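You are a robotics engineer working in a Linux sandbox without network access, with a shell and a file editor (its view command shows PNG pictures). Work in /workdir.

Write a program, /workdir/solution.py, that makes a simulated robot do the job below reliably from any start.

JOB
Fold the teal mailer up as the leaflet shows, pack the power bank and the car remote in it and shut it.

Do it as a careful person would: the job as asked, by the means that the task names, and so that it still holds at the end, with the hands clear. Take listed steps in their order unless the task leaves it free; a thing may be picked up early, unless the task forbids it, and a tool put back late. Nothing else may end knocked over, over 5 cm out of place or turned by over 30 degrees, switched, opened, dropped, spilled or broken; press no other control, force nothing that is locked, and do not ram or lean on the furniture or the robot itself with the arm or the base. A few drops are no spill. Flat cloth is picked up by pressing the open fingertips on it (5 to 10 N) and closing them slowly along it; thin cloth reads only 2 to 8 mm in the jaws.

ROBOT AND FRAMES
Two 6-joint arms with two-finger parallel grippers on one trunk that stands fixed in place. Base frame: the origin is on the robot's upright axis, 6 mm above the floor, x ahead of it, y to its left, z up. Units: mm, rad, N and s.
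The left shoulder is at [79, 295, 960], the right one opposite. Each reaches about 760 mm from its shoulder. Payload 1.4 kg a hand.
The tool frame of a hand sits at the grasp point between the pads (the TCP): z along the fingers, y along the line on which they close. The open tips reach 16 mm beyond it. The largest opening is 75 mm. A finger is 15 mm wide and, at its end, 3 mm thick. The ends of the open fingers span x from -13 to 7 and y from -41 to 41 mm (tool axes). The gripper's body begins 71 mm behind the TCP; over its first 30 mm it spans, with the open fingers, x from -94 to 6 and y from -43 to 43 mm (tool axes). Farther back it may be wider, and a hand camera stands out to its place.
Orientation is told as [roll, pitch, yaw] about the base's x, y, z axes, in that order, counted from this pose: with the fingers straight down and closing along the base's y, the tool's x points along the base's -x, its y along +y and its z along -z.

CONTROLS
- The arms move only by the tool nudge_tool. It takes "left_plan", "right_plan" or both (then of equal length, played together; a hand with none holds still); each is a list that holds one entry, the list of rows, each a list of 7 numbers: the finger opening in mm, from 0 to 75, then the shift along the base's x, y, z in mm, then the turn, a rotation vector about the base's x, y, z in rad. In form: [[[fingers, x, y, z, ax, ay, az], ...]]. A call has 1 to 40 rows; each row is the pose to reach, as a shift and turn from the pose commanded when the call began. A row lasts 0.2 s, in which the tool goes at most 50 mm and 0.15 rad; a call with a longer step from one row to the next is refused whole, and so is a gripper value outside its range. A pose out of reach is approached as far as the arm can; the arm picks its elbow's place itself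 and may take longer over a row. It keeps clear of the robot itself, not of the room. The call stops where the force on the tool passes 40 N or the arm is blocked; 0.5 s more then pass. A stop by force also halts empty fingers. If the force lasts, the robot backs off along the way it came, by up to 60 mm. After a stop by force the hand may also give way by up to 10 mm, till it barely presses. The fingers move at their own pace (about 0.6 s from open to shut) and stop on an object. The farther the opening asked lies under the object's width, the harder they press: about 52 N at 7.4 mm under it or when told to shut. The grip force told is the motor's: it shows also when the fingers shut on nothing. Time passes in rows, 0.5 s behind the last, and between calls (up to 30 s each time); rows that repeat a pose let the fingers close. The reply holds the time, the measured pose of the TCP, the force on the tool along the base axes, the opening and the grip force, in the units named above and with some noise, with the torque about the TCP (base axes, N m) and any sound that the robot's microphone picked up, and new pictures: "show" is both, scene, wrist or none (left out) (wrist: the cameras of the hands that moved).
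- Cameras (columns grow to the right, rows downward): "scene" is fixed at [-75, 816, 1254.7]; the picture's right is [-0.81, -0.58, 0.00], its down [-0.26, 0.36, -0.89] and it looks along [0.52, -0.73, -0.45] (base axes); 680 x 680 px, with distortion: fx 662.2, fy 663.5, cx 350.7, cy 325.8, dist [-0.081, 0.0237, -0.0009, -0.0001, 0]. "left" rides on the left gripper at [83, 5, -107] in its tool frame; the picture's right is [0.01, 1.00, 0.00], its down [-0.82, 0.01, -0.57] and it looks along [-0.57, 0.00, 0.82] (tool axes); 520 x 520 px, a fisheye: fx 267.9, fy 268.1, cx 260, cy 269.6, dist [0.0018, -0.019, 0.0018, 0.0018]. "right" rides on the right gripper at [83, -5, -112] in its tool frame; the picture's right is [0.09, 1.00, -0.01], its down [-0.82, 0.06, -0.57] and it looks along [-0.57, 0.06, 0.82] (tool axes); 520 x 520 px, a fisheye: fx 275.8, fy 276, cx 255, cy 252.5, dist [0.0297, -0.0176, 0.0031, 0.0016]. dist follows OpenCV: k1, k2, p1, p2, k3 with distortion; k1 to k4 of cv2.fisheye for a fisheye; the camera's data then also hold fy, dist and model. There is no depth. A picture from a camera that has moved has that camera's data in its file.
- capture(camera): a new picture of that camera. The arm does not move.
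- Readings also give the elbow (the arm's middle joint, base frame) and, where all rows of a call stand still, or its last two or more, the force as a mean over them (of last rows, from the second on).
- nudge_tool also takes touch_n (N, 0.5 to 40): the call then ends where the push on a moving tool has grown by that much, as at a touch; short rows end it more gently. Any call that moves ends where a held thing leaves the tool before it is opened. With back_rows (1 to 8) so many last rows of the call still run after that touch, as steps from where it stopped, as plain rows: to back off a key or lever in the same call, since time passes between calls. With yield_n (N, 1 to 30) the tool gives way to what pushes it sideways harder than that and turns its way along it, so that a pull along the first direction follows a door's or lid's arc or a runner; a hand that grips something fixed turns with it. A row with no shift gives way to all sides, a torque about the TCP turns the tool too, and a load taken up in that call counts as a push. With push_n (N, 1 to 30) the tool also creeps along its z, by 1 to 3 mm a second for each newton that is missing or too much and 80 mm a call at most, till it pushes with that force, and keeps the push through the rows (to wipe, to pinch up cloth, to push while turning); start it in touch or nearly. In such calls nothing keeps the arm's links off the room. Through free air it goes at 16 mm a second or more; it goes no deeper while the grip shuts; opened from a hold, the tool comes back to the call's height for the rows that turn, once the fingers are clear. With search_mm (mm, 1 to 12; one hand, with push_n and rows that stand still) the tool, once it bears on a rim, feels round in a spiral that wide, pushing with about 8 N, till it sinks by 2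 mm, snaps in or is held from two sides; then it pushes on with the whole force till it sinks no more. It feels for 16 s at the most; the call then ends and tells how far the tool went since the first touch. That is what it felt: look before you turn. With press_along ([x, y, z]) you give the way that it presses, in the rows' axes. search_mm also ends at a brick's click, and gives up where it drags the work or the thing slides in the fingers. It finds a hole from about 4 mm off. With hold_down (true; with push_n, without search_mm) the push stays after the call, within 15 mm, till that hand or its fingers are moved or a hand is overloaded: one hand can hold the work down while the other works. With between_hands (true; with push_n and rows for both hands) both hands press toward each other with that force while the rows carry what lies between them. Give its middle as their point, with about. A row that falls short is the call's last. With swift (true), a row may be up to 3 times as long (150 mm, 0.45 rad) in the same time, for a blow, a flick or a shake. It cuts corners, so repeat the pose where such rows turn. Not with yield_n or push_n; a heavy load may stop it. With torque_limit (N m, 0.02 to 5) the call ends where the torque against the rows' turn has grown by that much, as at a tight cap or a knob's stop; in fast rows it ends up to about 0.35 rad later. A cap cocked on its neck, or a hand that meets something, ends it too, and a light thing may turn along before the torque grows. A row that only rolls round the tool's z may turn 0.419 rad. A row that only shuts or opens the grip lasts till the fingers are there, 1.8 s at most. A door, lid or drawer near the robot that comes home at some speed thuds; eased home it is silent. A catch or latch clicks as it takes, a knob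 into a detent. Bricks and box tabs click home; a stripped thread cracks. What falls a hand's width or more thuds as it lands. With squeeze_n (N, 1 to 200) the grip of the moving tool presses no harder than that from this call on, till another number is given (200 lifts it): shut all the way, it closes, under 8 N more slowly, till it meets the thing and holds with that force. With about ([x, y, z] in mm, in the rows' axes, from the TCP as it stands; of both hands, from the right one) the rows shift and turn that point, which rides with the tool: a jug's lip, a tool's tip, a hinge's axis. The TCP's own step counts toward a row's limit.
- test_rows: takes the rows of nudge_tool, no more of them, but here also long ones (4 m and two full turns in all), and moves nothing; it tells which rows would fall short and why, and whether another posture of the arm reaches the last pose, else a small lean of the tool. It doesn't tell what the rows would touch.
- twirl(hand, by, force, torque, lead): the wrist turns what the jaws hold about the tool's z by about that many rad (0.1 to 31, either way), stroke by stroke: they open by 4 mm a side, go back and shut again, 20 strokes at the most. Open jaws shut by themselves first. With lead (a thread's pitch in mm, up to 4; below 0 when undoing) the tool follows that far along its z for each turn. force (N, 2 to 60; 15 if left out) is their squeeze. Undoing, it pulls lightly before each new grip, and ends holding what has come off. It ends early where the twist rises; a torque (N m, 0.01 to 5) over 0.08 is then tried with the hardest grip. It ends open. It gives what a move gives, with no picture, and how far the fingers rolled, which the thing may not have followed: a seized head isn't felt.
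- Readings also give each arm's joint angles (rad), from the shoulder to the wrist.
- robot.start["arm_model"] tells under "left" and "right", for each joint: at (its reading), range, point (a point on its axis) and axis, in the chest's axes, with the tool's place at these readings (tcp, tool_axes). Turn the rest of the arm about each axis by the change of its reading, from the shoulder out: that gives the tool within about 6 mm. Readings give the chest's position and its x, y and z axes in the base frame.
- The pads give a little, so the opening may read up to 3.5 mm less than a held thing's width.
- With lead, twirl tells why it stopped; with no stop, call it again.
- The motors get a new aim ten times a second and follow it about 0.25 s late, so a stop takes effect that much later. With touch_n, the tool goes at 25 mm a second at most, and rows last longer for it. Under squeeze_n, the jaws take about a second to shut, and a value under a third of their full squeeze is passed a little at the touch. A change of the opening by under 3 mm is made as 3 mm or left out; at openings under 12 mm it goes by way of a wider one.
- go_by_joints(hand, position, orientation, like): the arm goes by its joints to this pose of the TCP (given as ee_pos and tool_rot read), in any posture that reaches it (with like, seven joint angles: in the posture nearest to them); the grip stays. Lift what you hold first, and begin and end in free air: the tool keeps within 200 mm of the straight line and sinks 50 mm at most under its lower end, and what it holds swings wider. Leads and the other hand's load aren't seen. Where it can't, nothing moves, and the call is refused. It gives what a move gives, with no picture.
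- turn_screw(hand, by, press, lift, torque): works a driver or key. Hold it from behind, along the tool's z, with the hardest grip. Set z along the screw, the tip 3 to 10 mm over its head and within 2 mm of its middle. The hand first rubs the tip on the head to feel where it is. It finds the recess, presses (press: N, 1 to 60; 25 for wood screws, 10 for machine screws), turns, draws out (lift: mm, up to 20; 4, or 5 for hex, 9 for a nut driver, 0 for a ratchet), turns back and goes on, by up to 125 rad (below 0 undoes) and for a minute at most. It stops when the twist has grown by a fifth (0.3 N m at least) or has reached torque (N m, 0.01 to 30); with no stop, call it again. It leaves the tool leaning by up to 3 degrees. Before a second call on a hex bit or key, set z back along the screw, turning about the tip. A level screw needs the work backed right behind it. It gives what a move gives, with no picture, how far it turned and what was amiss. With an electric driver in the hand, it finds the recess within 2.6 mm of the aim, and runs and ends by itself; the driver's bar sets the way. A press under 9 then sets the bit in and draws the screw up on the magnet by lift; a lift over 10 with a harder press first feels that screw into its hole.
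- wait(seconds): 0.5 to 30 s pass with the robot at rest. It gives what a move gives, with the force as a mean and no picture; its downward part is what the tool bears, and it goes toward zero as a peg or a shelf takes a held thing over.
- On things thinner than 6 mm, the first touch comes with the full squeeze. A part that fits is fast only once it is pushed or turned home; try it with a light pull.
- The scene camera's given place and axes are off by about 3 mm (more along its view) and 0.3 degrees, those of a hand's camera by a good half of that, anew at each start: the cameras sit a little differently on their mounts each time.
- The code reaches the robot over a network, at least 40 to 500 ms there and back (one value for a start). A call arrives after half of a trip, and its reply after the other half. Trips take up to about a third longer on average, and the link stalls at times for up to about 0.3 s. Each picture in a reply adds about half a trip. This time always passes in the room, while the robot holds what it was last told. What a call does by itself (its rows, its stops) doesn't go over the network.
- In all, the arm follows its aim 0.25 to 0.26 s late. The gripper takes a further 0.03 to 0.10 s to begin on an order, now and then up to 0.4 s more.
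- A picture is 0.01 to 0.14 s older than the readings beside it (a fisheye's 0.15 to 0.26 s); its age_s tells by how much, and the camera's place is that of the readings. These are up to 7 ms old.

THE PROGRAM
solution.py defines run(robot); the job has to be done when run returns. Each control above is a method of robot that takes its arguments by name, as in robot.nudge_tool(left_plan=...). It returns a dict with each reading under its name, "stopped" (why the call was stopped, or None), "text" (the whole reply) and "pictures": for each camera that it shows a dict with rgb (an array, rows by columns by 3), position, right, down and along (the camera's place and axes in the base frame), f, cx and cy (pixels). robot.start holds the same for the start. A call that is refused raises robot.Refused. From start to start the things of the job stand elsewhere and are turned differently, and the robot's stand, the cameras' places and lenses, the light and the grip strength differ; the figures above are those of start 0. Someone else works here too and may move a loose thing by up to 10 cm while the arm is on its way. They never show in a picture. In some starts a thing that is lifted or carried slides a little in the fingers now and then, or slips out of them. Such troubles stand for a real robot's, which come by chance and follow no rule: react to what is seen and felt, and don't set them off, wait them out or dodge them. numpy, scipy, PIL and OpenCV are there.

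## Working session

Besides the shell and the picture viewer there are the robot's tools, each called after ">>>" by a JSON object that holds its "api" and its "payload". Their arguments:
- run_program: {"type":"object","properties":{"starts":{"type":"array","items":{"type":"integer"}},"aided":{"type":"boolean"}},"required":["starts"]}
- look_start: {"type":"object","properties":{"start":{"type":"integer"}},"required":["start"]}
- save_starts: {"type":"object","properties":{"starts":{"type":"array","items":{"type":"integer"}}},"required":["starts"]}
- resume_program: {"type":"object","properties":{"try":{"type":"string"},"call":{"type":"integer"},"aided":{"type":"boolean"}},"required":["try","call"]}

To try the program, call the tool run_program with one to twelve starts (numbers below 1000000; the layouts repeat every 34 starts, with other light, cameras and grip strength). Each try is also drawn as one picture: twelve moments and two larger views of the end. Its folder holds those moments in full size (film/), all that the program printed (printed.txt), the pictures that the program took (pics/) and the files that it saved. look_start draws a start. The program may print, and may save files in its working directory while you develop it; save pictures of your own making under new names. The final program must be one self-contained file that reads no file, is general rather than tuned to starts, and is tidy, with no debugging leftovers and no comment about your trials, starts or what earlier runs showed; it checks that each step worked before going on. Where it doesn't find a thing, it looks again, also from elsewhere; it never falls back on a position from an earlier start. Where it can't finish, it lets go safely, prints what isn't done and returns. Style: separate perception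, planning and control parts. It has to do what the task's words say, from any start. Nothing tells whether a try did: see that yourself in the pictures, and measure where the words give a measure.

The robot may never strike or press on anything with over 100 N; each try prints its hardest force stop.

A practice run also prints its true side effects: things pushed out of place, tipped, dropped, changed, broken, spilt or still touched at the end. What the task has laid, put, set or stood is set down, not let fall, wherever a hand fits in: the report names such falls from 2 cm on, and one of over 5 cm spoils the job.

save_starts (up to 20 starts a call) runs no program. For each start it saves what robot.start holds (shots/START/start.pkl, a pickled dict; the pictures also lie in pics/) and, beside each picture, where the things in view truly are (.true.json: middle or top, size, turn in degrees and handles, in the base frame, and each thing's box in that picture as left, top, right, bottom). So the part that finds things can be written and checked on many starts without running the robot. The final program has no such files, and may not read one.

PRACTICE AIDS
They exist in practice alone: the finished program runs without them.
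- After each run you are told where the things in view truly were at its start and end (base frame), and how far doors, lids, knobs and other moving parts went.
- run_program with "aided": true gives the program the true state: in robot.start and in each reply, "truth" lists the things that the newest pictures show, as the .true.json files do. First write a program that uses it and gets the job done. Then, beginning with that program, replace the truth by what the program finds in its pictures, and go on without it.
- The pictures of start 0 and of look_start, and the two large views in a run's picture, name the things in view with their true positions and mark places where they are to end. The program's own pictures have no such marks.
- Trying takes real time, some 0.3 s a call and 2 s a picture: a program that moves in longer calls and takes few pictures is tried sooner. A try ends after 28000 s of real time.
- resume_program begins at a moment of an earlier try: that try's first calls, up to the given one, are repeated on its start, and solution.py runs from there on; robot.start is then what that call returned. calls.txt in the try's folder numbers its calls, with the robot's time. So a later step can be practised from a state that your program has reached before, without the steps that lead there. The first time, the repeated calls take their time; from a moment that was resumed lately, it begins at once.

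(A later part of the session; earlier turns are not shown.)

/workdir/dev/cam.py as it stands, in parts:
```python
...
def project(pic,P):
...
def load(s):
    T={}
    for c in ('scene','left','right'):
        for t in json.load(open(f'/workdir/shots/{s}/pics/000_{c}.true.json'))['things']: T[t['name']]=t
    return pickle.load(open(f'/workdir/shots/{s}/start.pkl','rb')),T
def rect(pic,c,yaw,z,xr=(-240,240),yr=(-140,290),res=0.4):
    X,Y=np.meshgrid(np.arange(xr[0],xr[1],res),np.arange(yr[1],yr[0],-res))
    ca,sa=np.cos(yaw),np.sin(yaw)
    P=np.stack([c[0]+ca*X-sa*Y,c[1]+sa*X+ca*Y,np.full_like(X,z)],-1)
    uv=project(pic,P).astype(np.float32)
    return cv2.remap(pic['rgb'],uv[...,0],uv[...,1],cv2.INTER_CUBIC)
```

View /workdir/runs/003_start3/film.png

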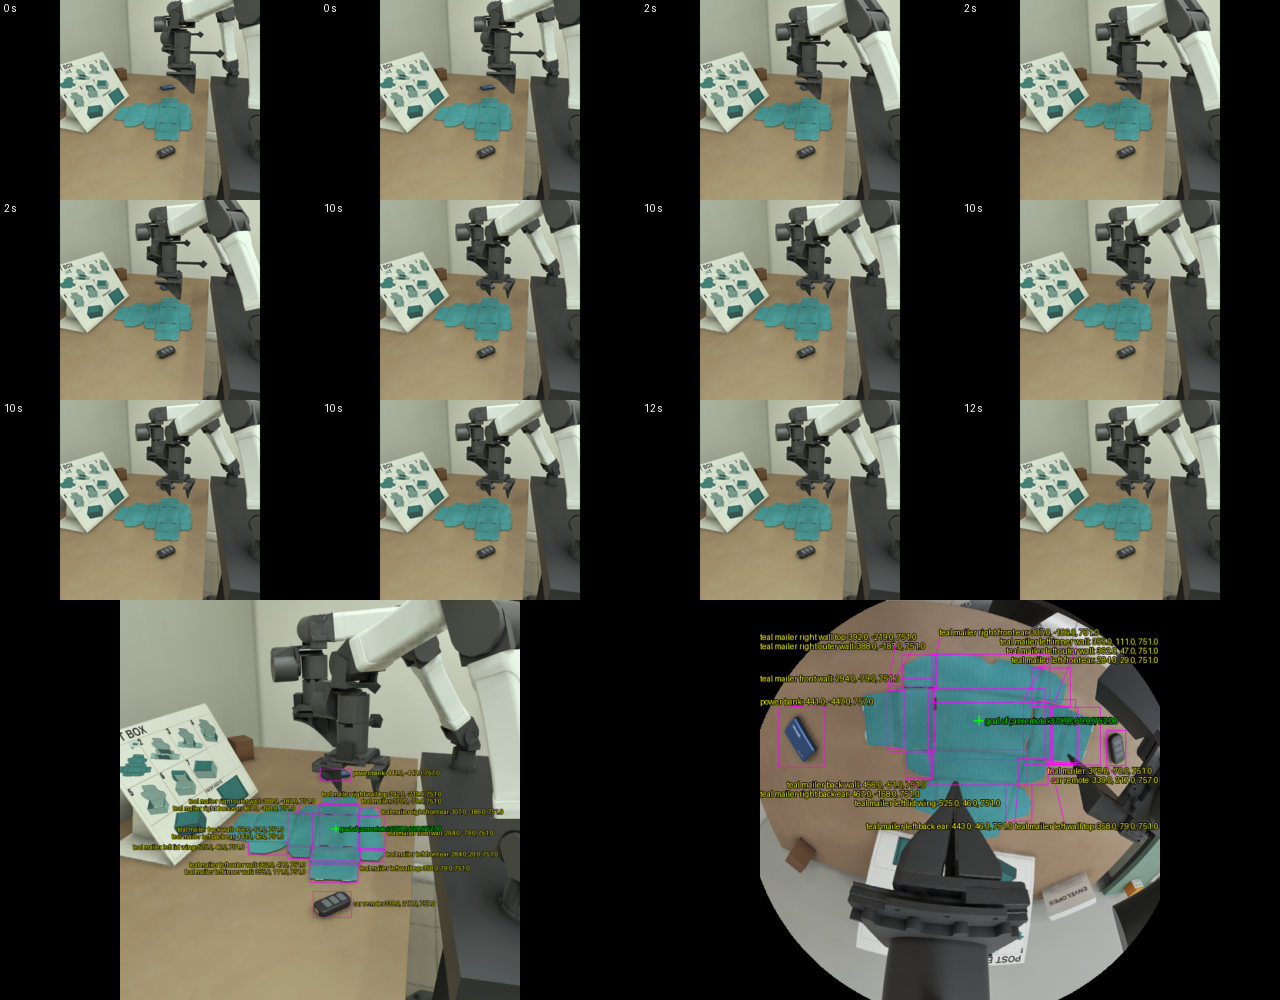

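```bash
cd /workdir; cat > dev/lib.py <<'E'
import numpy as np, pickle, time
from scipy.spatial.transform import Rotation as Rot
R0=np.diag([-1.,1.,-1.])
def rv(v): return Rot.from_rotvec(v).as_matrix()
def Rz(a): return rv([0,0,a])
def Ry(a): return rv([0,a,0])
def Rx(a): return rv([a,0,0])
def logR(R): return Rot.from_matrix(R).as_rotvec()
def T(R,p):
    M=np.eye(4); M[:3,:3]=R; M[:3,3]=p; return M
def inv(M): return T(M[:3,:3].T,-M[:3,:3].T@M[:3,3])
def read_pose(r,h): return T(Rot.from_euler('xyz',r[h+'_tool_rot']).as_matrix()@R0,r[h+'_ee_pos'])
J6=[0,1,3,4,5,6]
class Kin:
    def __init__(s,m,chest=(0,0,960.)):
        s.at=np.array(m['at'])[J6]; s.rng=np.array(m['range'])[J6]
        s.pt=np.array(m['point'])[J6]+chest; s.ax=np.array(m['axis'])[J6]
        s.ax/=np.linalg.norm(s.ax,axis=1)[:,None]
        s.tool=T(Rot.from_matrix(np.array(m['tool_axes']).T).as_matrix(),np.array(m['tcp'])+chest)
    def chain(s,q):
        M=np.eye(4); P=[];A=[]
        for i in range(6):
            P.append(M[:3,:3]@s.pt[i]+M[:3,3]); A.append(M[:3,:3]@s.ax[i])
            R=rv(s.ax[i]*(q[i]-s.at[i])); M=M@T(R,s.pt[i]-R@s.pt[i])
        return M@s.tool,np.array(P),np.array(A)
    def fk(s,q): return s.chain(q)[0]
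    def jac(s,q):
        M,P,A=s.chain(q); return M,np.vstack([np.cross(A,M[:3,3]-P).T,A.T])
    def ik(s,G,q):
        q=np.array(q,float)
        for _ in range(60):
            M,J=s.jac(q); e=np.r_[G[:3,3]-M[:3,3],200*logR(G[:3,:3]@M[:3,:3].T)]; J[3:]*=200
            if np.linalg.norm(e)<.05: break
            d=np.linalg.solve(J.T@J+25*np.eye(6),J.T@e); d*=min(1,.4/np.abs(d).max())
            q=np.clip(q+d,s.rng[:,0],s.rng[:,1])
        return q,np.linalg.norm(e)
class Rig:
    def __init__(s,robot):
        s.robot=robot; s.r=robot.start; s.log=[]; s.n=0
        s.f=open('log.txt','w')
        s.cmd={h:read_pose(s.r,h) for h in ('left','right')}
        s.grip={h:float(np.clip(s.r[h+'_opening'],0,75)) for h in ('left','right')}
        s.keep('start',s.r,None)
    def say(s,*a): print(*a,file=s.f,flush=True)
    def keep(s,what,r,kw):
        d={k:v for k,v in r.items() if k!='pictures'}
        d['pictures']=r.get('pictures'); d['what']=what; d['cmd']={h:s.cmd[h].copy() for h in s.cmd}; d['n']=s.n
        with open('log.pkl','ab') as f: pickle.dump(d,f)
        s.n+=1
    def pose(s,h): return read_pose(s.r,h)
    def q(s,h): return np.array(s.r[h+'_joint angles'])[J6]
    def truth(s,r=None): return {t['name'].replace('teal mailer ',''):t for t in (r or s.r).get('truth',[])}
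    def move(s,speed=25,turn=.1,hold=0,tag='',**kw):
        ways={h:kw.pop(h) for h in ('left','right') if h in kw}
        grips={h:kw.pop(h[0]+'grip') for h in ('left','right') if h[0]+'grip' in kw}
        for h in grips: ways.setdefault(h,[s.cmd[h]]); s.grip[h]=grips[h]
        seq={}
        for h,W in ways.items():
            if isinstance(W,np.ndarray): W=[W]
            A=s.cmd[h]; o=[]
            for B in W:
                d=B[:3,3]-A[:3,3]; w=logR(B[:3,:3]@A[:3,:3].T)
                n=max(1,int(np.ceil(max(np.linalg.norm(d)/speed,np.linalg.norm(w)/turn))))
                o+=[T(rv(w*i/n)@A[:3,:3],A[:3,3]+d*i/n) for i in range(1,n+1)]; A=B
            seq[h]=o
        n=max(map(len,seq.values()))+hold
        for h in seq: seq[h]+=[seq[h][-1]]*(n-len(seq[h]))
        show=kw.pop('show',None)
        for i in range(0,n,40):
            a=dict(kw)
            if show and i+40>=n: a['show']=show
            for h in seq:
                A=s.cmd[h]
                a[h+'_plan']=[[[float(s.grip[h]),*map(float,B[:3,3]-A[:3,3]),*map(float,logR(B[:3,:3]@A[:3,:3].T))] for B in seq[h][i:i+40]]]
            s.r=r=s.robot.nudge_tool(**a)
            bad=r['stopped'] or [k+r[k] for k in r if 'out of reach' in k]
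            for h in seq: s.cmd[h]=s.pose(h) if bad else seq[h][i:i+40][-1]
            s.keep('move '+tag,r,a)
            s.say(s.n-1,tag,'t',r['time'],*[f"{h[0]} p{np.round(s.pose(h)[:3,3],1)} e{np.round(s.pose(h)[:3,3]-s.cmd[h][:3,3],1)} F{r[h+'_force']} o{r[h+'_opening']}" for h in seq],bad or '',r.get('sound',''))
            if bad: break
        return r
    def capture(s,c):
        r=s.robot.capture(camera=c); s.keep('capture '+c,r,None); return r['pictures'][c]
    def angles(s):
        t=s.truth(); m=t.get('teal mailer')
        s.say('   ',m and (m['centre'],m['yaw'],m['tilt']),{''.join(w[0] for w in k.split()):v['now'] for k,v in t.items() if abs(v.get('now',0))>.5})
def readlog(d):
    o=[]
    with open(d+'/log.pkl','rb') as f:
        while 1:
            try:o.append(pickle.load(f))
            except EOFError: return o
E
cat > solution.py <<'E'
import sys; sys.path.insert(0,'/workdir/dev')
from lib import *
def run(robot):
    g=Rig(robot); rng=np.random.default_rng(1)
    m=g.truth()['teal mailer']; c=np.array(m['centre'])+Rz(np.radians(m['yaw']))@[0,40,0]
    park={'left':T(R0,[300,430,1000]),'right':T(R0,[300,-430,1000])}
    g.move(left=park['left'],right=park['right'],speed=45)
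    for h,sg in (('left',1),('right',-1)):
        K=Kin(robot.start['arm_model'][h]); k=0
        while k<22:
            yaw=-sg*.7+rng.uniform(-1.3,1.3); pitch=rng.uniform(-.9,.1); roll=rng.uniform(-.4,.4)
            R=Rz(yaw)@Ry(pitch)@Rx(roll)@R0
            look=R@np.array([-.3,0,.95]) 
            look=R@np.array([-.57,0,.82])
            if look[2]>-.45: continue
            cam=c+rng.uniform(-50,50,3)*[1,1,0]-(R@np.array([-.15,0,.99]))*rng.uniform(220,330)
            G=T(R,cam-R@[83,0,-110])
            if G[2,3]<c[2]+60: continue
            q,e=K.ik(G,g.q(h))
            if e>1 or (np.abs(q[:,None]-K.rng).min()<.15): continue
            g.move(**{h:G},speed=40,turn=.14,hold=2,show='wrist',tag=h); k+=1
        g.move(**{h:park[h]},speed=40,turn=.14)
E
```

```text
(no output)
```

>>> {"api": "run_program", "payload": {"starts": [27,14], "aided": true}}

```text
start 27: the program ran to its end; ended at 136 s after 47 calls; force stops 0; side effects: none; picture: runs/004_start27/film.png
truly, at the start (base frame, mm): teal mailer middle [452.0, -17.0, 734.0], turned -91.0 degrees; power bank middle [521.0, 287.0, 740.0], turned -98.0 degrees; teal mailer inside top [456.0, -17.0, 735.0], turned -91.0 degrees; car remote middle [495.0, -349.0, 741.0], turned -1.0 degrees; teal mailer left front ear middle [373.0, 91.0, 734.0], turned to -0.0 degrees (shut 90.0, open 0.0); teal mailer front wall middle [371.0, -17.0, 734.0], turned to 0.0 degrees (shut 90.0, open 0.0); teal mailer left outer wall middle [453.0, 100.0, 734.0], turned to -0.0 degrees (shut 90.0, open 0.0); teal mailer left wall top middle [454.0, 132.0, 734.0], turned to 0.0 degrees (shut 90.0, open 0.0); teal mailer right front ear middle [371.0, -124.0, 734.0], turned to -0.0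 degrees (shut 90.0, open 0.0); teal mailer left inner wall middle [454.0, 164.0, 734.0], turned to 0.0 degrees (shut 90.0, open 0.0); teal mailer right outer wall middle [451.0, -135.0, 734.0], turned to -0.0 degrees (shut 90.0, open 0.0); teal mailer right wall top middle [451.0, -167.0, 734.0], turned to 0.0 degrees (shut 90.0, open 0.0); teal mailer right inner wall middle [450.0, -199.0, 734.0], turned to 0.0 degrees (shut 90.0, open 0.0); teal mailer left back ear middle [533.0, 90.0, 734.0], turned to 0.0 degrees (shut 90.0, open 0.0); teal mailer back wall middle [534.0, -18.0, 734.0], turned to -0.0 degrees (shut 90.0, open 0.0); teal mailer right back ear middle [531.0, -126.0, 734.0], turned to 0.0 degrees (shut 90.0, open 0.0)
truly, at the end (base frame, mm): teal mailer middle [452.0, -17.0, 734.0], turned -91.0 degrees; power bank middle [521.0, 287.0, 740.0], turned -98.0 degrees; teal mailer inside top [456.0, -17.0, 735.0], turned -91.0 degrees; car remote middle [495.0, -349.0, 741.0], turned -1.0 degrees; teal mailer right inner wall middle [450.0, -199.0, 734.0], turned to 0.0 degrees (shut 90.0, open 0.0); teal mailer right wall top middle [451.0, -167.0, 734.0], turned to 0.0 degrees (shut 90.0, open 0.0); teal mailer left inner wall middle [454.0, 164.0, 734.0], turned to 0.0 degrees (shut 90.0, open 0.0); teal mailer right front ear middle [371.0, -124.0, 734.0], turned to -0.0 degrees (shut 90.0, open 0.0); teal mailer right outer wall middle [451.0, -135.0, 734.0], turned to -0.0 degrees (shut 90.0, open 0.0); teal mailer left wall top middle [454.0, 132.0, 734.0], turned to 0.0 degrees (shut 90.0, open 0.0); teal mailer left front ear middle [373.0, 91.0, 734.0], turned to -0.0 degrees (shut 90.0, open 0.0); teal mailer left outer wall middle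 [453.0, 100.0, 734.0], turned to -0.0 degrees (shut 90.0, open 0.0)
truly, parts that move: teal mailer left front ear turns from 90 (shut) to 0 (open) degrees: -0 at the start, -0 to -0 on the way, -0 at the end; teal mailer front wall turns from 90 (shut) to 0 (open) degrees: 0 at the start, 0 to 0 on the way, 0 at the end; teal mailer left outer wall turns from 90 (shut) to 0 (open) degrees: -0 at the start, -0 to -0 on the way, -0 at the end; teal mailer left wall top turns from 90 (shut) to 0 (open) degrees: 0 at the start, 0 to 0 on the way, 0 at the end; teal mailer right front ear turns from 90 (shut) to 0 (open) degrees: -0 at the start, -0 to -0 on the way, -0 at the end; teal mailer left inner wall turns from 90 (shut) to 0 (open) degrees: 0 at the start, 0 to 0 on the way, 0 at the end; teal mailer right outer wall turns from 90 (shut) to 0 (open) degrees: -0 at the start, -0 to -0 on the way, -0 at the end; teal mailer right wall top turns from 90 (shut) to 0 (open) degrees: 0 at the start, 0 to 0 on the way, 0 at the end

start 14: the program ran to its end; ended at 152 s after 47 calls; force stops 0; side effects: none; picture: runs/004_start14/film.png
truly, at the start (base frame, mm): teal mailer middle [444.0, 14.0, 745.0], turned -102.0 degrees; power bank middle [296.0, -270.0, 751.0], turned -100.0 degrees; teal mailer inside top [448.0, 13.0, 746.0], turned -102.0 degrees; car remote middle [466.0, 353.0, 752.0], turned 82.0 degrees; teal mailer right front ear middle [344.0, -76.0, 745.0], turned to -0.0 degrees (shut 90.0, open 0.0); teal mailer right inner wall middle [408.0, -164.0, 745.0], turned to 0.0 degrees (shut 90.0, open 0.0); teal mailer right wall top middle [414.0, -133.0, 745.0], turned to 0.0 degrees (shut 90.0, open 0.0);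 teal mailer right outer wall middle [421.0, -101.0, 745.0], turned to -0.0 degrees (shut 90.0, open 0.0); teal mailer front wall middle [365.0, 30.0, 745.0], turned to 0.0 degrees (shut 90.0, open 0.0); teal mailer right back ear middle [501.0, -108.0, 745.0], turned to 0.0 degrees (shut 90.0, open 0.0); teal mailer back wall middle [524.0, -3.0, 745.0], turned to -0.0 degrees (shut 90.0, open 0.0); teal mailer right lid wing middle [583.0, -115.0, 745.0], turned to 0.0 degrees (shut 90.0, open 0.0); teal mailer left front ear middle [388.0, 136.0, 745.0], turned to -0.0 degrees (shut 90.0, open 0.0); teal mailer left outer wall middle [468.0, 129.0, 745.0], turned to -0.0 degrees (shut 90.0, open 0.0); teal mailer lid middle [603.0, -19.0, 745.0], turned to -0.0 degrees (shut 90.0, open 0.0); teal mailer left back ear middle [545.0, 103.0, 745.0], turned to 0.0 degrees (shut 90.0, open 0.0)
truly, at the end (base frame, mm): teal mailer middle [444.0, 14.0, 745.0], turned -102.0 degrees; power bank middle [296.0, -270.0, 751.0], turned -100.0 degrees; teal mailer inside top [448.0, 13.0, 746.0], turned -102.0 degrees; car remote middle [466.0, 353.0, 752.0], turned 82.0 degrees; teal mailer right inner wall middle [408.0, -164.0, 745.0], turned to 0.0 degrees (shut 90.0, open 0.0); teal mailer left inner wall middle [481.0, 192.0, 745.0], turned to 0.0 degrees (shut 90.0, open 0.0); teal mailer left front ear middle [388.0, 136.0, 745.0], turned to -0.0 degrees (shut 90.0, open 0.0); teal mailer right wall top middle [414.0, -133.0, 745.0], turned to 0.0 degrees (shut 90.0, open 0.0); teal mailer left wall top middle [475.0, 161.0, 745.0], turned to 0.0 degrees (shut 90.0, open 0.0); teal mailer right outer wall middle [421.0, -101.0, 745.0], turned to -0.0 degrees (shut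 90.0, open 0.0); teal mailer left outer wall middle [468.0, 129.0, 745.0], turned to -0.0 degrees (shut 90.0, open 0.0); teal mailer right front ear middle [344.0, -76.0, 745.0], turned to -0.0 degrees (shut 90.0, open 0.0)
truly, parts that move: teal mailer right front ear turns from 90 (shut) to 0 (open) degrees: -0 at the start, -0 to -0 on the way, -0 at the end; teal mailer right inner wall turns from 90 (shut) to 0 (open) degrees: 0 at the start, 0 to 0 on the way, 0 at the end; teal mailer right wall top turns from 90 (shut) to 0 (open) degrees: 0 at the start, 0 to 0 on the way, 0 at the end; teal mailer right outer wall turns from 90 (shut) to 0 (open) degrees: -0 at the start, -0 to -0 on the way, -0 at the end; teal mailer front wall turns from 90 (shut) to 0 (open) degrees: 0 at the start, 0 to 0 on the way, 0 at the end; teal mailer right back ear turns from 90 (shut) to 0 (open) degrees: 0 at the start, 0 to 0 on the way, 0 at the end; teal mailer back wall turns from 90 (shut) to 0 (open) degrees: -0 at the start, -0 to -0 on the way, -0 at the end; teal mailer right lid wing turns from 90 (shut) to 0 (open) degrees: 0 at the start, 0 to 0 on the way, 0 at the end
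```

```bash
cd /workdir; head -24 runs/004_start27/log.txt | cut -c1-150; cat > dev/mont.py <<'E'
import sys,cv2,numpy as np
def mont(ims,cols,path='/tmp/a.png',size=None):
    if size: ims=[cv2.resize(i,(size,int(size*i.shape[0]/i.shape[1])),interpolation=cv2.INTER_AREA if size<i.shape[1] else cv2.INTER_CUBIC) for i in ims]
    h=max(i.shape[0] for i in ims); w=max(i.shape[1] for i in ims); rows=-(-len(ims)//cols)
    W=np.zeros((rows*h,min(cols,len(ims))*w,3),np.uint8)
    for k,i in enumerate(ims): W[k//cols*h:k//cols*h+i.shape[0],k%cols*w:k%cols*w+i.shape[1]]=i
    cv2.imwrite(path,W[...,::-1])
if __name__=='__main__':
    ims=[]
    for f in sys.argv[3:]:
        i=cv2.imread(f)[...,::-1].copy(); cv2.putText(i,f.split('/')[-1][:-4],(4,20),0,.7,(255,255,0),2); ims.append(i)
    mont(ims,int(sys.argv[1]),size=int(sys.argv[2]))
E
python3 dev/mont.py 3 520 runs/004_start27/pics/00[2-7]_left.png
```

```text
1  t 2.2 l p[ 298.8  426.4 1001.3] e[-1.2 -3.6  1.3] F[-2.8, -0.6, -1.6] o74.9 r p[ 302.3 -430.7 1000.8] e[ 2.3 -0.7  0.8] F[-2.5, 0.6, -0.8] o74.9  
2 left t 5.9 l p[484.5  -2.8 868.9] e[-1.3 -1.8 -0.4] F[-1.7, 1.4, 0.2] o74.9  
3 left t 9.3 l p[497.7  13.7 923.4] e[-0.5 -0.5  0.4] F[-6.5, 3.3, -1.6] o74.9  
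4 left t 13.4 l p[488.  -57.  838.2] e[-1.7  1.  -2. ] F[4.1, -2.9, 0.1] o74.9  
5 left t 17.6 l p[393.2 -33.4 924. ] e[-0.5 -0.9 -2. ] F[2.0, -2.3, 0.1] o74.9  
6 left t 19.8 l p[494.4  20.4 891.8] e[2.7 0.1 1.8] F[-5.2, 2.9, -1.7] o74.9  
7 left t 22.7 l p[4.540e+02 1.000e-01 8.971e+02] e[-1.6  0.6 -2. ] F[2.5, -2.0, -0.4] o74.9  
8 left t 26.4 l p[446.4  -1.7 937.4] e[-1.2  1.5 -1. ] F[3.3, -1.8, 0.7] o74.9  
9 left t 30.2 l p[471.9  11.1 946.4] e[ 1.1 -0.   0.8] F[-2.8, 2.3, -0.8] o74.9  
10 left t 32.4 l p[417.3  38.1 936. ] e[ 0.3  1.8 -1.3] F[2.4, -0.6, 0.5] o74.9  
11 left t 35.3 l p[488.1 -20.4 889.8] e[-0.1 -0.1  2. ] F[-2.2, 3.5, -0.4] o74.9  
12 left t 39.7 l p[432.2 -21.  851.1] e[ 0.3  0.1 -1.7] F[1.8, -1.6, -0.4] o74.9  
13 left t 42.3 l p[453.1 -12.4 862.7] e[ 0.7 -0.6 -0.3] F[0.8, -0.4, -0.1] o74.9  
14 left t 44.1 l p[488.   64.5 895.3] e[ 1.3  0.4 -0.6] F[-2.8, 1.4, -1.4] o74.9  
15 left t 47.3 l p[414.3 -70.4 848. ] e[-0.2 -0.5 -0.7] F[-2.2, 3.8, -0.2] o74.9  
16 left t 49.1 l p[438.9 -28.  917.8] e[ 1.2 -1.3 -0.1] F[1.9, -0.2, -0.2] o74.9  
17 left t 50.8 l p[506.2  13.8 905.7] e[-1.2  2.2  2.4] F[-4.0, 1.7, -0.3] o74.9  
18 left t 53.0 l p[ 4.746e+02 -4.000e-01  9.319e+02] e[-0.1  1.2 -0.4] F[-2.9, 2.6, -0.5] o74.9  
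19 left t 54.8 l p[449.5  -9.  851.3] e[-1.7  1.4 -1.6] F[-2.3, 2.2, -0.9] o74.9  
20 left t 57.9 l p[513.   43.4 845.6] e[ 0.2  1.  -1.6] F[-2.5, 0.7, -1.4] o74.9  
21 left t 60.5 l p[413.1 -63.1 932.3] e[ 1.1 -0.4  2.2] F[-2.6, 2.3, -0.8] o74.9  
22 left t 62.9 l p[472.8  26.2 874.4] e[2.5 1.6 0.9] F[-4.5, 1.7, 0.0] o74.9  
23 left t 64.8 l p[480.4  57.3 921.8] e[ 1.8 -0.1  0.4] F[-3.3, 1.3, -0.8] o74.9  
24  t 67.8 l p[299.6 431.4 999.8] e[-0.4  1.4 -0.2] F[-0.3, -0.4, -1.7] o74.9  
```

View /tmp/a.png

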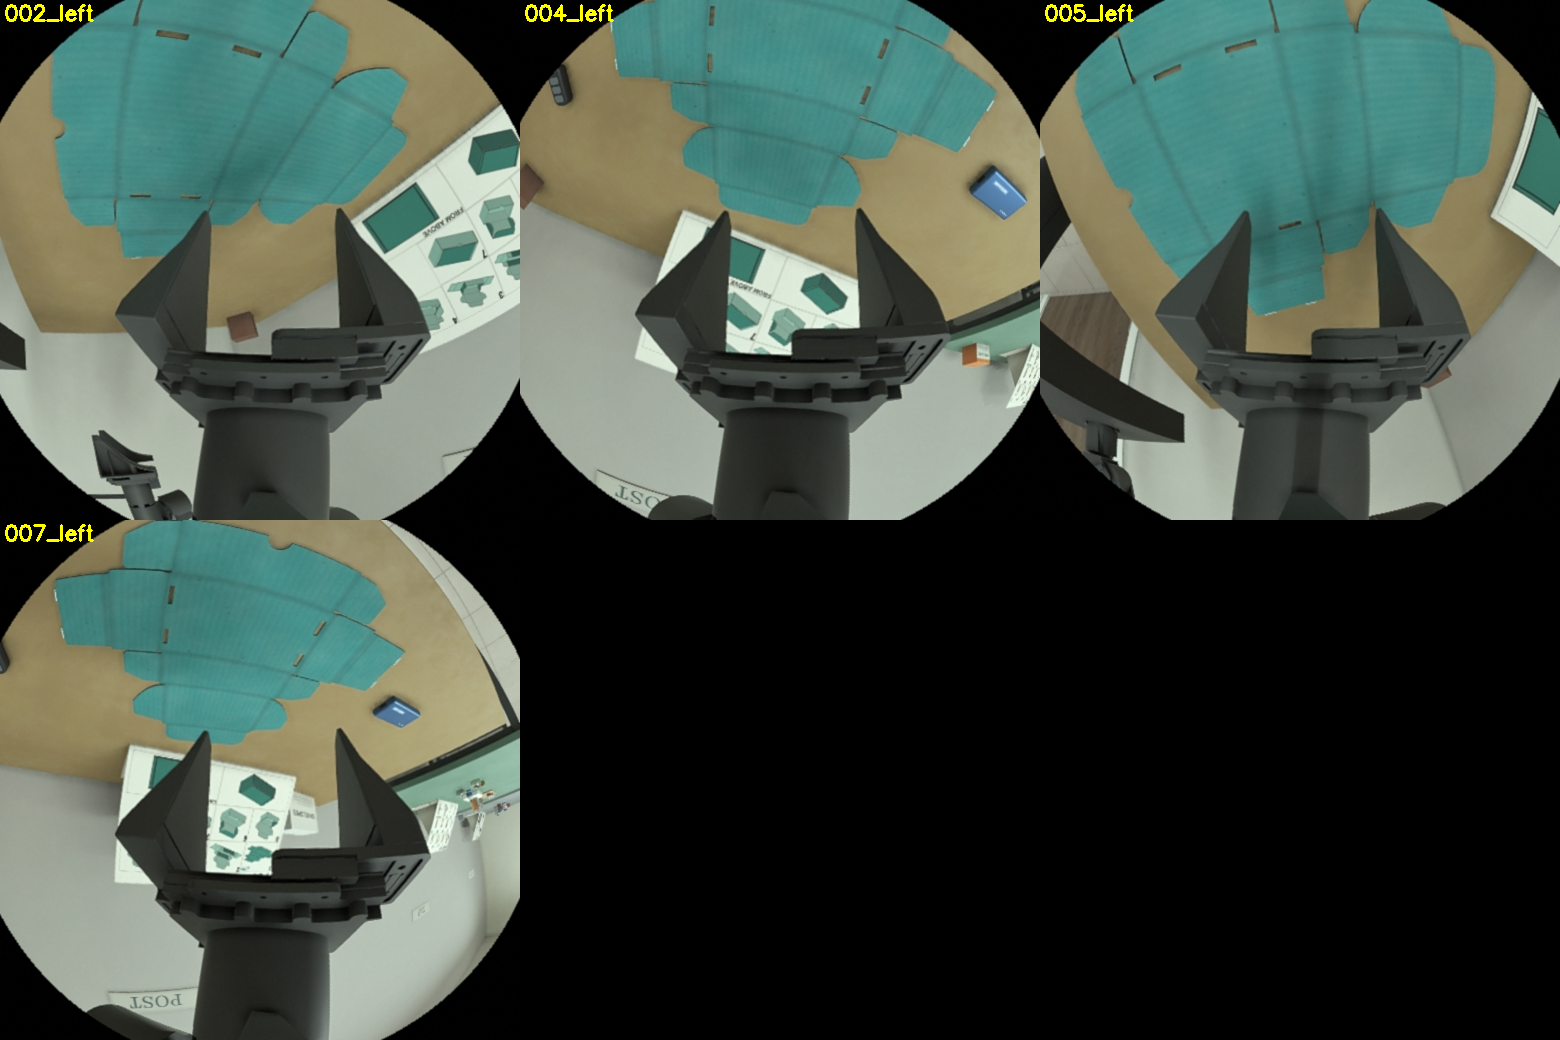

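```bash
cd /workdir; sed -i 's/^R0=np.diag/np.set_printoptions(suppress=True,linewidth=200)\nR0=np.diag/' dev/lib.py
cat > dev/flat.py <<'E'
import numpy as np, cv2
from lib import *
from cam import *
from scipy.ndimage import map_coordinates
half=[(10,-110),(85,-110),(85,-108),(110,-107),(135,-92),(135,-58),(132,-55.5),(135,-54),(146.3,-54),(146.3,-50),(153,-50),(210,-47),(210,47),(153,50),(146.3,50),(146.3,54),(135,54),(132,55.5),(135,58),(135,92),(110,107),(85,108),(85,110.5),(78,113),(92,118),(106,128),(118,141),(127,155),(127,189),(78,207),(78,212),(73,213),(73,243),(71.5,251),(67,257),(61,261.5),(53,263)]
OUT=np.array(half+[(-x,y) for x,y in half[::-1]],float)
def samples(poly,step=5):
    P=[];N=[]
    for a,b in zip(poly[:-1],poly[1:]):
        L=np.linalg.norm(b-a)
        if L<8: continue
        n=max(1,int((L-4)/step)); d=(b-a)/L
        for t in (np.arange(n)+.5)/n:
            p=a+d*(2+t*(L-4))
            if abs(p[0])>209 and 16<abs(p[1])<40: continue
            P.append(p);N.append([d[1],-d[0]])
    return np.array(P),np.array(N)
SP,SN=samples(OUT)
def teal(rgb):
    f=rgb.astype(np.float32); r,g,b=f[...,0],f[...,1],f[...,2]
    return (g-r)/(g+r+10)
def posed(pic,C):
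    p=dict(pic); p['right'],p['down'],p['along'],p['position']=C[:3].T; return p
def campose(pic):
    return T(Rot.from_matrix(np.array([pic['right'],pic['down'],pic['along']]).T).as_matrix(),pic['position'])
def fit(pic,M,C=None,ranges=(30,20,12,8,5,3,3,3)):
    C=campose(pic) if C is None else C
    f=pic['rgb'].astype(np.float32); G=cv2.GaussianBlur(f[...,1]-f[...,0],(0,0),.7); G=np.clip(G,0,None); tl=cv2.GaussianBlur(teal(pic['rgb']),(0,0),.7)
    P=np.c_[SP,np.full(len(SP),1.5)]@M[:3,:3].T+M[:3,3]; N=np.c_[SN,np.zeros(len(SN))]@M[:3,:3].T
    for R in ranges:
        pc=posed(pic,C); u=project(pc,P); tg=project(pc,P+np.cross([0,0,1],N)*.5)-u; n=np.c_[tg[:,1],-tg[:,0]]; n/=np.linalg.norm(n,axis=1)[:,None]
        n*=np.sign(((project(pc,P+N*.5)-u)*n).sum(1))[:,None]
        s=np.arange(-R-2,R+2.01,.25); X=u[:,None]+n[:,None]*s[None,:,None]
        v=map_coordinates(G,[X[...,1],X[...,0]],order=1); w=map_coordinates(tl,[X[...,1],X[...,0]],order=1); br=map_coordinates(f.sum(2),[X[...,1],X[...,0]],order=1)
        d=v[:,6:-10]-v[:,10:-6]; d=d*(w[:,:-16]>.2)*(w[:,16:]<.15)
        k=(d*np.exp(-.5*(s[8:-8]/R)**2)).argmax(1); i=np.arange(len(k)); e=s[8:-8][k]
        ok=(d[i,k]>8)&(u>8).all(1)&(u<f.shape[0]-8).all(1)
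        if pic['model']=='fisheye': ok&=np.linalg.norm(u+n*e[:,None]-260,axis=1)<270
        if ok.sum()<20: return None,0,0
        J=[]
        for j in range(6):
            dd=np.zeros(6); dd[j]=1e-3 if j>2 else .1
            J.append(((project(posed(pic,C@T(rv(dd[3:]),dd[:3])),P)-u)*n).sum(1)/dd[j])
        J=np.array(J).T[ok]; e=e[ok]; x=np.zeros(6)
        for _ in range(8):
            W=1/(1+((e-J@x)/(R*.2))**2); x=np.linalg.solve((J.T*W)@J+np.diag([.01]*3+[10]*3),(J.T*W)@e)
        C=C@T(rv(x[3:]),x[:3])
    return C,ok.sum(),np.median(np.abs(e-J@x))
E
cat > /tmp/t.py <<'E'
import sys; sys.path.insert(0,'dev')
from flat import *
from mont import mont
acc=0;cnt=0;D={}
for run in ('004_start27','004_start14'):
    L=readlog('runs/'+run); t={x['name']:x for r in L for x in r.get('truth',[])}
    m=t['teal mailer']; a=np.array(t['teal mailer right inner wall']['handles'][0])-t['teal mailer left inner wall']['handles'][0]
    M=T(Rz(np.arctan2(a[1],a[0])),[*m['centre'][:2],np.mean(m['foot_top_z'])])
    for r in L:
        for h,pic in (r['pictures'] or {}).items():
            if h=='scene' or r['n']==0: continue
            C,n,res=fit(pic,M)
            if C is None: continue
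            C0=campose(pic); E=C@inv(C0); P=read_pose(r,h); Pt=E@P
            if r['n']%3==0: print(run[-2:],r['n'],h,n,round(res,2),'tcp err',(Pt-P)[:3,3].round(1),'rot(tool)',np.degrees(P[:3,:3].T@logR(E[:3,:3])).round(1),np.round(r[h+'_joint angles'],2)[J6])
            if res<.35 and n>120:
                D.setdefault((run,h),[]).append((np.array(r[h+'_joint angles'])[J6],P,Pt,L[0]['arm_model'][h],r[h+'_force']))
                im=rect(posed(pic,C),M[:3,3],np.arctan2(a[1],a[0]),M[2,3]+1.5,res=.25).astype(np.float32)
                if run=='004_start27' : np.save(f'/tmp/r{r["n"]}.npy',im.astype(np.uint8))
pickle.dump(D,open('/tmp/D.pkl','wb')); print({k:len(v) for k,v in D.items()})
E
python3 /tmp/t.py
```

```text
27 3 left 150 0.26 tcp err [ 1.5  8.9 -4.2] rot(tool) [-2.4  2.2 -3.4] [0.55 0.85 0.84 1.09 1.64 0.72]
27 6 left 157 0.25 tcp err [ 2.6 10.4 -2.5] rot(tool) [-1.8  2.4 -4.5] [0.48 0.89 0.92 1.01 1.4  0.46]
27 9 left 187 0.25 tcp err [-1.7 12.8 -5.3] rot(tool) [ 1.3  2.3 -4.3] [ 0.61  0.84  0.76  1.23  1.4  -0.64]
27 12 left 176 0.25 tcp err [ 4.1 12.5 -6.4] rot(tool) [-3.   1.3 -2.7] [0.74 0.65 1.51 0.56 1.88 0.95]
27 15 left 114 0.24 tcp err [  0.7  15.6 -10.1] rot(tool) [ 2.1  1.9 -3.5] [ 0.91  0.77  1.32  0.67  1.66 -0.99]
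27 18 left 181 0.24 tcp err [ 0.4 13.8 -5.7] rot(tool) [ 0.8  2.6 -4.2] [ 0.64  0.83  0.86  1.1   1.5  -0.41]
27 21 left 177 0.25 tcp err [ 2.2  7.9 -5.2] rot(tool) [-2.2  2.8 -3. ] [0.85 0.92 0.68 1.25 1.82 0.38]
27 27 right 156 0.25 tcp err [-3.8 -1.9  0.3] rot(tool) [ 0.  -0.6 -0.1] [ 0.53  0.79  0.9   1.16  1.22 -0.78]
27 30 right 182 0.25 tcp err [-0.3  0.   4.5] rot(tool) [-0.2 -0.2  0.2] [0.42 0.74 0.98 1.11 1.47 0.59]
27 33 right 174 0.25 tcp err [-3.6 -4.8 -1. ] rot(tool) [-0.1 -0.3 -0.1] [ 0.87  0.42  1.7   0.66  1.71 -0.93]
27 36 right 184 0.24 tcp err [-4.4 -3.7  0.5] rot(tool) [ 0.3 -0.4 -0.2] [ 0.46  0.62  1.44  0.87  1.16 -1.2 ]
27 39 right 226 0.25 tcp err [-2.6  4.2  1.4] rot(tool) [ 0. -0.  0.] [0.78 0.57 1.24 1.1  1.96 0.76]
27 42 right 162 0.25 tcp err [-0.9  1.8  2.3] rot(tool) [-0.2 -0.   0.1] [0.6  0.6  1.3  0.96 1.91 0.92]
27 45 right 176 0.27 tcp err [-2.9 -2.8  0.4] rot(tool) [-0.2 -0.6 -0.1] [ 0.55  1.    0.72  1.22  1.34 -0.28]
14 3 left 158 0.25 tcp err [-2.8 -3.4  5.7] rot(tool) [ 1.4 -1.1 -0.1] [0.51 0.74 1.   1.05 1.63 0.68]
14 6 left 126 0.25 tcp err [-1.5 -0.7  4.9] rot(tool) [ 1.6 -0.6 -0.2] [0.52 1.06 0.7  1.08 1.61 0.8 ]
14 9 left 173 0.27 tcp err [-3.3 -5.5  1.8] rot(tool) [ 1.7 -1.  -0.4] [0.61 0.96 0.81 1.25 1.75 0.98]
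14 12 left 225 0.25 tcp err [-2.4 -1.1  5.4] rot(tool) [ 0.5 -2.1 -0.2] [ 0.61  0.35  1.55  0.82  1.59 -0.03]
14 15 left 175 0.25 tcp err [-4.8 -4.3  4.7] rot(tool) [ 0.3 -2.  -0.2] [0.7  0.58 1.53 0.54 1.72 0.  ]
14 18 left 143 0.24 tcp err [-3.5 -2.9  3.2] rot(tool) [-1.6 -1.7  0.1] [ 0.71  0.5   1.44  0.76  1.42 -0.94]
14 21 left 140 0.25 tcp err [1.6 0.7 0.7] rot(tool) [ 1.3 -1.4  0.3] [0.37 1.1  0.52 1.26 1.4  0.32]
14 27 right 169 0.29 tcp err [  2.  -11.6  -4.6] rot(tool) [ 0.4  3.2 -4.8] [0.73 0.78 1.12 0.84 1.77 0.42]
14 30 right 218 0.26 tcp err [  1.  -13.4  -5.4] rot(tool) [ 1.6  2.7 -4.1] [0.64 0.4  1.69 0.58 1.62 0.87]
14 33 right 198 0.26 tcp err [ -0.7 -10.8  -2.8] rot(tool) [ 1.1  2.9 -3.8] [0.47 0.76 0.91 1.16 1.49 0.64]
14 36 right 204 0.25 tcp err [ -1.5 -10.2  -0.5] rot(tool) [ 0.5  2.7 -3.3] [0.34 0.98 0.78 1.27 1.36 0.59]
14 39 right 166 0.25 tcp err [ -1.  -10.3  -4.2] rot(tool) [ 1.8  2.7 -3.7] [0.48 0.71 1.16 0.87 1.46 0.89]
14 42 right 209 0.25 tcp err [ 2.8 -9.3 -1.9] rot(tool) [-2.3  1.3 -3.1] [ 0.47  0.82  0.93  1.24  1.2  -0.63]
14 45 right 169 0.25 tcp err [  0.1 -11.   -5.3] rot(tool) [-0.2  2.9 -3.9] [0.47 0.66 1.28 0.73 1.51 0.27]
{('004_start27', 'left'): 21, ('004_start27', 'right'): 22, ('004_start14', 'left'): 21, ('004_start14', 'right'): 19}
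```

```bash
cd /workdir; cat > /tmp/t2.py <<'E'
import sys; sys.path.insert(0,'dev')
from flat import *
from scipy.optimize import least_squares
D=pickle.load(open('/tmp/D.pkl','rb'))
for k,V in D.items():
    K=Kin(V[0][3])
    print(k,'model vs reading',np.std([(K.fk(q)-P)[:3,3] for q,P,*_ in V],0).round(2),np.mean([(K.fk(q)-P)[:3,3] for q,P,*_ in V],0).round(2))
    def grav(q):
        M,P,A=K.chain(q); coms=[(1,(P[1]+P[2])/2,1.4),(2,(P[2]+P[3])/2,1.),(3,P[4],.45),(4,P[5],.4),(5,(M@[-44,0,-90,1])[:3],.7)]
        return np.array([sum(np.cross(c-P[j],[0,0,-9.81e-3*m])@A[j] for i,c,m in coms if i>=j) for j in range(6)])
    G=[grav(v[0]) for v in V]
    for name,sig in (('off',[.1]*6+[1e-6]*18),('off+cam+base',[.1]*6+[1.5]*3+[.003]*3+[.5]*3+[.002]*3+[1e-6]*6),('+sag',[.1]*6+[1.5]*3+[.003]*3+[.5]*3+[.002]*3+[.003]*3+[.02]*3),('freebase',[.1]*6+[5]*3+[.03]*3+[5]*3+[.02]*3+[.003]*3+[.02]*3)):
        sig=np.array(sig)
        def res(z):
            x=z*sig;o=[]
            for (q,P,Pt,_,F),g in zip(V,G):
                Q=T(rv(x[15:18]),x[12:15]+[450,0,740])@T(np.eye(3),[-450,0,-740])@K.fk(q+x[:6]+x[18:]*g)@inv(K.fk(q))@P@T(rv(x[9:12]),x[6:9])
                o.append(np.r_[(Pt-Q)[:3,3],200*logR(Pt[:3,:3]@Q[:3,:3].T)])
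            return np.r_[np.ravel(o),z*.5]
        s=least_squares(res,np.zeros(24),loss='soft_l1'); r=s.fun[:-24].reshape(-1,6); x=s.x*sig
        print('  ',name,r.std(0).round(2),'off',np.degrees(x[:6]).round(1),'cam',x[6:9].round(1),np.degrees(x[9:12]).round(1),'base',x[12:15].round(1),np.degrees(x[15:18]).round(1),'sag',(1000*x[18:]).round(1))
E
python3 /tmp/t2.py; python3 -c "
import numpy as np,glob,cv2
A=np.array([np.load(f)[:,900:] for f in glob.glob('/tmp/r*.npy')]);B=np.array([np.load(f)[:,1020:0:-1] for f in glob.glob('/tmp/r*.npy')])
im=np.median(np.r_[A,B],0).astype(np.uint8).copy()
o=im.copy()
for x in range(0,241,10):
    u=int((x+15)*4);cv2.line(o,(u,0),(u,2000),(0,0,0)); cv2.putText(im,str(x),(u-12,22),0,.4,(0,0,0))
for y in range(-140,291,10):
    v=int((290-y)*4);cv2.line(o,(0,v),(2000,v),(0,0,0)); cv2.putText(im,str(y),(985,v+4),0,.4,(0,0,0))
cv2.imwrite('/tmp/a.png',(im*.85+o*.15)[...,::-1])
"; rm /tmp/r*.npy
```

```text
('004_start27', 'left') model vs reading [0.24 0.25 0.33] [ 0.14 -0.07  0.12]
   off [1.3  2.04 1.21 1.07 0.68 0.67] off [-1.4  1.5 -1.8  3.2 -0.1  2.6] cam [-0. -0.  0.] [-0.  0.  0.] base [ 0. -0. -0.] [ 0.  0. -0.] sag [ 0. -0.  0.  0. -0.  0.]
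   off+cam+base [0.76 1.24 0.75 0.8  0.54 0.66] off [-1.3  0.8 -0.1  2.2 -0.2  3.1] cam [ 0.8 -1.4 -2.6] [-0.2 -0.2  0. ] base [ 5.  -0.2  0.2] [ 0.3  0.  -0.4] sag [-0. -0.  0.  0. -0.  0.]
   +sag [0.71 1.25 0.73 0.94 0.39 0.67] off [-1.5  1.3 -1.5  2.1 -0.3  3. ] cam [ 1.  -1.2 -2.2] [-0.2 -0.1  0. ] base [ 3.1 -0.2  0.2] [ 0.4  0.1 -0.5] sag [ 0.  -0.4  2.8  5.6 -7.8 -0. ]
   freebase [0.71 1.24 0.65 0.7  0.32 0.63] off [-1.5  1.  -0.7  2.4 -0.5  3.2] cam [ 0.5 -1.3 -3.6] [-0.3 -0.3 -0.3] base [ 9.7 -3.2  4.6] [-0.1 -1.  -0.9] sag [-0.   0.5  2.5  4.5  9.5 -0.1]
('004_start27', 'right') model vs reading [0.24 0.33 0.23] [0.01 0.06 0.06]
   off [1.6  2.9  2.01 1.21 0.62 0.5 ] off [ 0.1 -0.9  1.3 -0.7 -0.1  0.2] cam [ 0.  0. -0.] [ 0. -0. -0.] base [ 0. -0.  0.] [-0. -0. -0.] sag [-0.  0. -0. -0.  0.  0.]
   off+cam+base [0.63 1.14 1.04 0.56 0.46 0.46] off [-0.5  0.6 -0.1 -0.4 -0.6 -0.4] cam [ 0.4  4.2 -5. ] [ 0.1 -0.2 -0. ] base [-0.9 -0.3  0.3] [-0.1 -0.4 -0.1] sag [-0.  0. -0.  0. -0.  0.]
   +sag [0.66 1.15 0.78 0.52 0.38 0.45] off [-0.5 -0.2  2.6 -0.7 -0.6 -0.4] cam [ 0.5  4.3 -4.5] [ 0.1 -0.2 -0. ] base [-0.5 -0.2 -0. ] [-0.1 -0.5 -0.1] sag [-0.   1.  -8.3 14.9 -2.7  0. ]
   freebase [0.66 1.18 0.73 0.52 0.35 0.45] off [-0.6  0.2  2.2 -0.8 -0.8  0.1] cam [ 0.5  3.9 -4.7] [ 0.1 -0.1 -0.5] base [-1.3 -1.   0.5] [-0.3 -0.5 -0. ] sag [-0.   0.7 -7.8 14.5 -5.3  0. ]
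('004_start14', 'left') model vs reading [0.21 0.3  0.3 ] [-0.15  0.09 -0.14]
   off [1.29 3.15 1.97 0.99 0.67 0.59] off [ 0.3 -2.1  3.1 -2.9 -0.4  0.4] cam [ 0.  0. -0.] [-0. -0. -0.] base [-0.  0.  0.] [-0. -0.  0.] sag [ 0.  0. -0. -0.  0.  0.]
   off+cam+base [0.96 1.32 0.96 0.58 0.62 0.55] off [-0.3  1.  -0.6 -1.9 -0.9 -0.2] cam [ 0.2 -0.4 -7.2] [-0.2 -0.2  0. ] base [-6.9  0.8  0.1] [-0.2 -0.4  0. ] sag [-0.  0. -0. -0.  0.  0.]
   +sag [0.97 1.37 0.91 0.59 0.6  0.55] off [-0.2  0.1 -0.4 -1.8 -0.9 -0.1] cam [ 0.2 -0.3 -7.2] [-0.2 -0.2  0. ] base [-5.   0.7 -0. ] [-0.2 -0.5  0.1] sag [ 0.   1.1 -0.   1.7  3.4 -0.1]
   freebase [1.02 1.29 0.91 0.6  0.57 0.54] off [-0.1  1.4 -1.3 -2.  -1.   0.1] cam [ 0.4 -0.2 -6.3] [-0.3 -0.2  0.2] base [-6.3  3.6  3.6] [-0.2 -0.5  0.2] sag [ 0.   0.3  1.1  2.7 -0.1 -0.1]
('004_start14', 'right') model vs reading [0.25 0.23 0.3 ] [ 0.08 -0.11  0.01]
   off [1.21 2.04 1.03 0.92 0.58 0.43] off [-1.3  2.  -3.1  4.  -1.3 -5.3] cam [-0.  0.  0.] [-0.  0. -0.] base [0. 0. 0.] [-0.  0.  0.] sag [-0. -0.  0.  0.  0.  0.]
   off+cam+base [0.86 1.01 0.74 0.56 0.53 0.47] off [-1.1  0.3 -0.4  2.4 -0.9 -4.9] cam [0.6 0.4 1.5] [-0.   0.1 -0. ] base [1.8 0.2 0.1] [-0.1  0.7  0.3] sag [-0. -0.  0.  0.  0.  0.]
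   +sag [0.85 1.03 0.7  0.56 0.51 0.44] off [-1.1  0.5 -1.1  2.5 -0.9 -4.8] cam [0.5 0.5 2. ] [-0.1  0.1 -0. ] base [1.8 0.2 0.2] [-0.1  0.6  0.3] sag [ 0.  -0.2  1.2  3.2  6.4  0. ]
   freebase [0.93 0.92 0.69 0.53 0.52 0.41] off [-1.1  0.  -0.4  2.4 -1.  -4. ] cam [ 0.6 -0.2  2.3] [-0.   0.  -0.7] base [3.6 1.3 1.4] [-0.1  0.4  0.4] sag [ 0.   0.2  0.8  3.7 11.8  0. ][ WARN:0@3.922] global loadsave.cpp:1063 imwrite_ Unsupported depth image for selected encoder is fallbacked to CV_8U.
```

View /tmp/a.png

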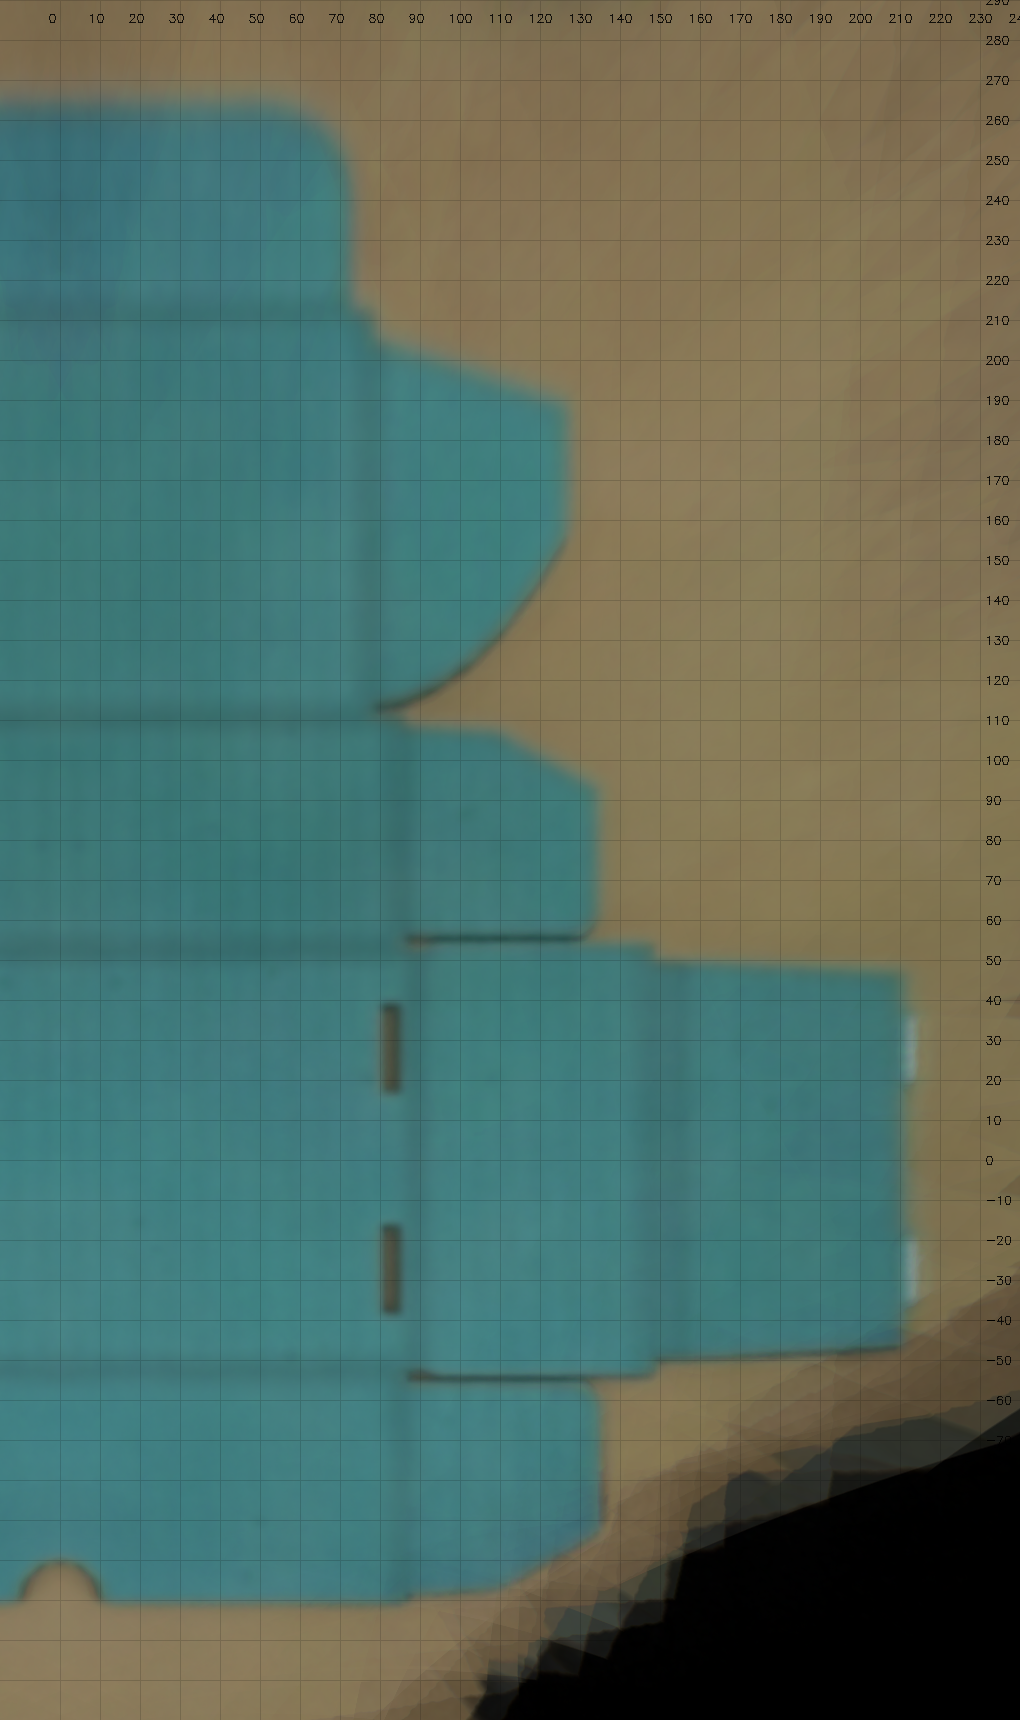

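```bash
cd /workdir; cat > solution.py <<'E'
import sys; sys.path.insert(0,'/workdir/dev')
from lib import *
def run(robot):
    g=Rig(robot); pic=robot.start['pictures']['scene']
    a=np.arctan2(pic['along'][1],pic['along'][0])
    p=pic['position']+pic['along']*300+pic['down']*70
    B=np.array([pic['right'],pic['along'],-pic['down']]).T   # x right, y away, z up in picture
    for yaw,o in ((np.pi,75),(np.pi/2,75),(np.pi/2,0),(np.pi/2,35),(np.pi*.75,75)):
        R=B@Rz(yaw)@R0
        g.move(left=T(R,p),lgrip=o,speed=40,turn=.14,hold=4); g.capture('scene')
E
```

```text
(no output)
```

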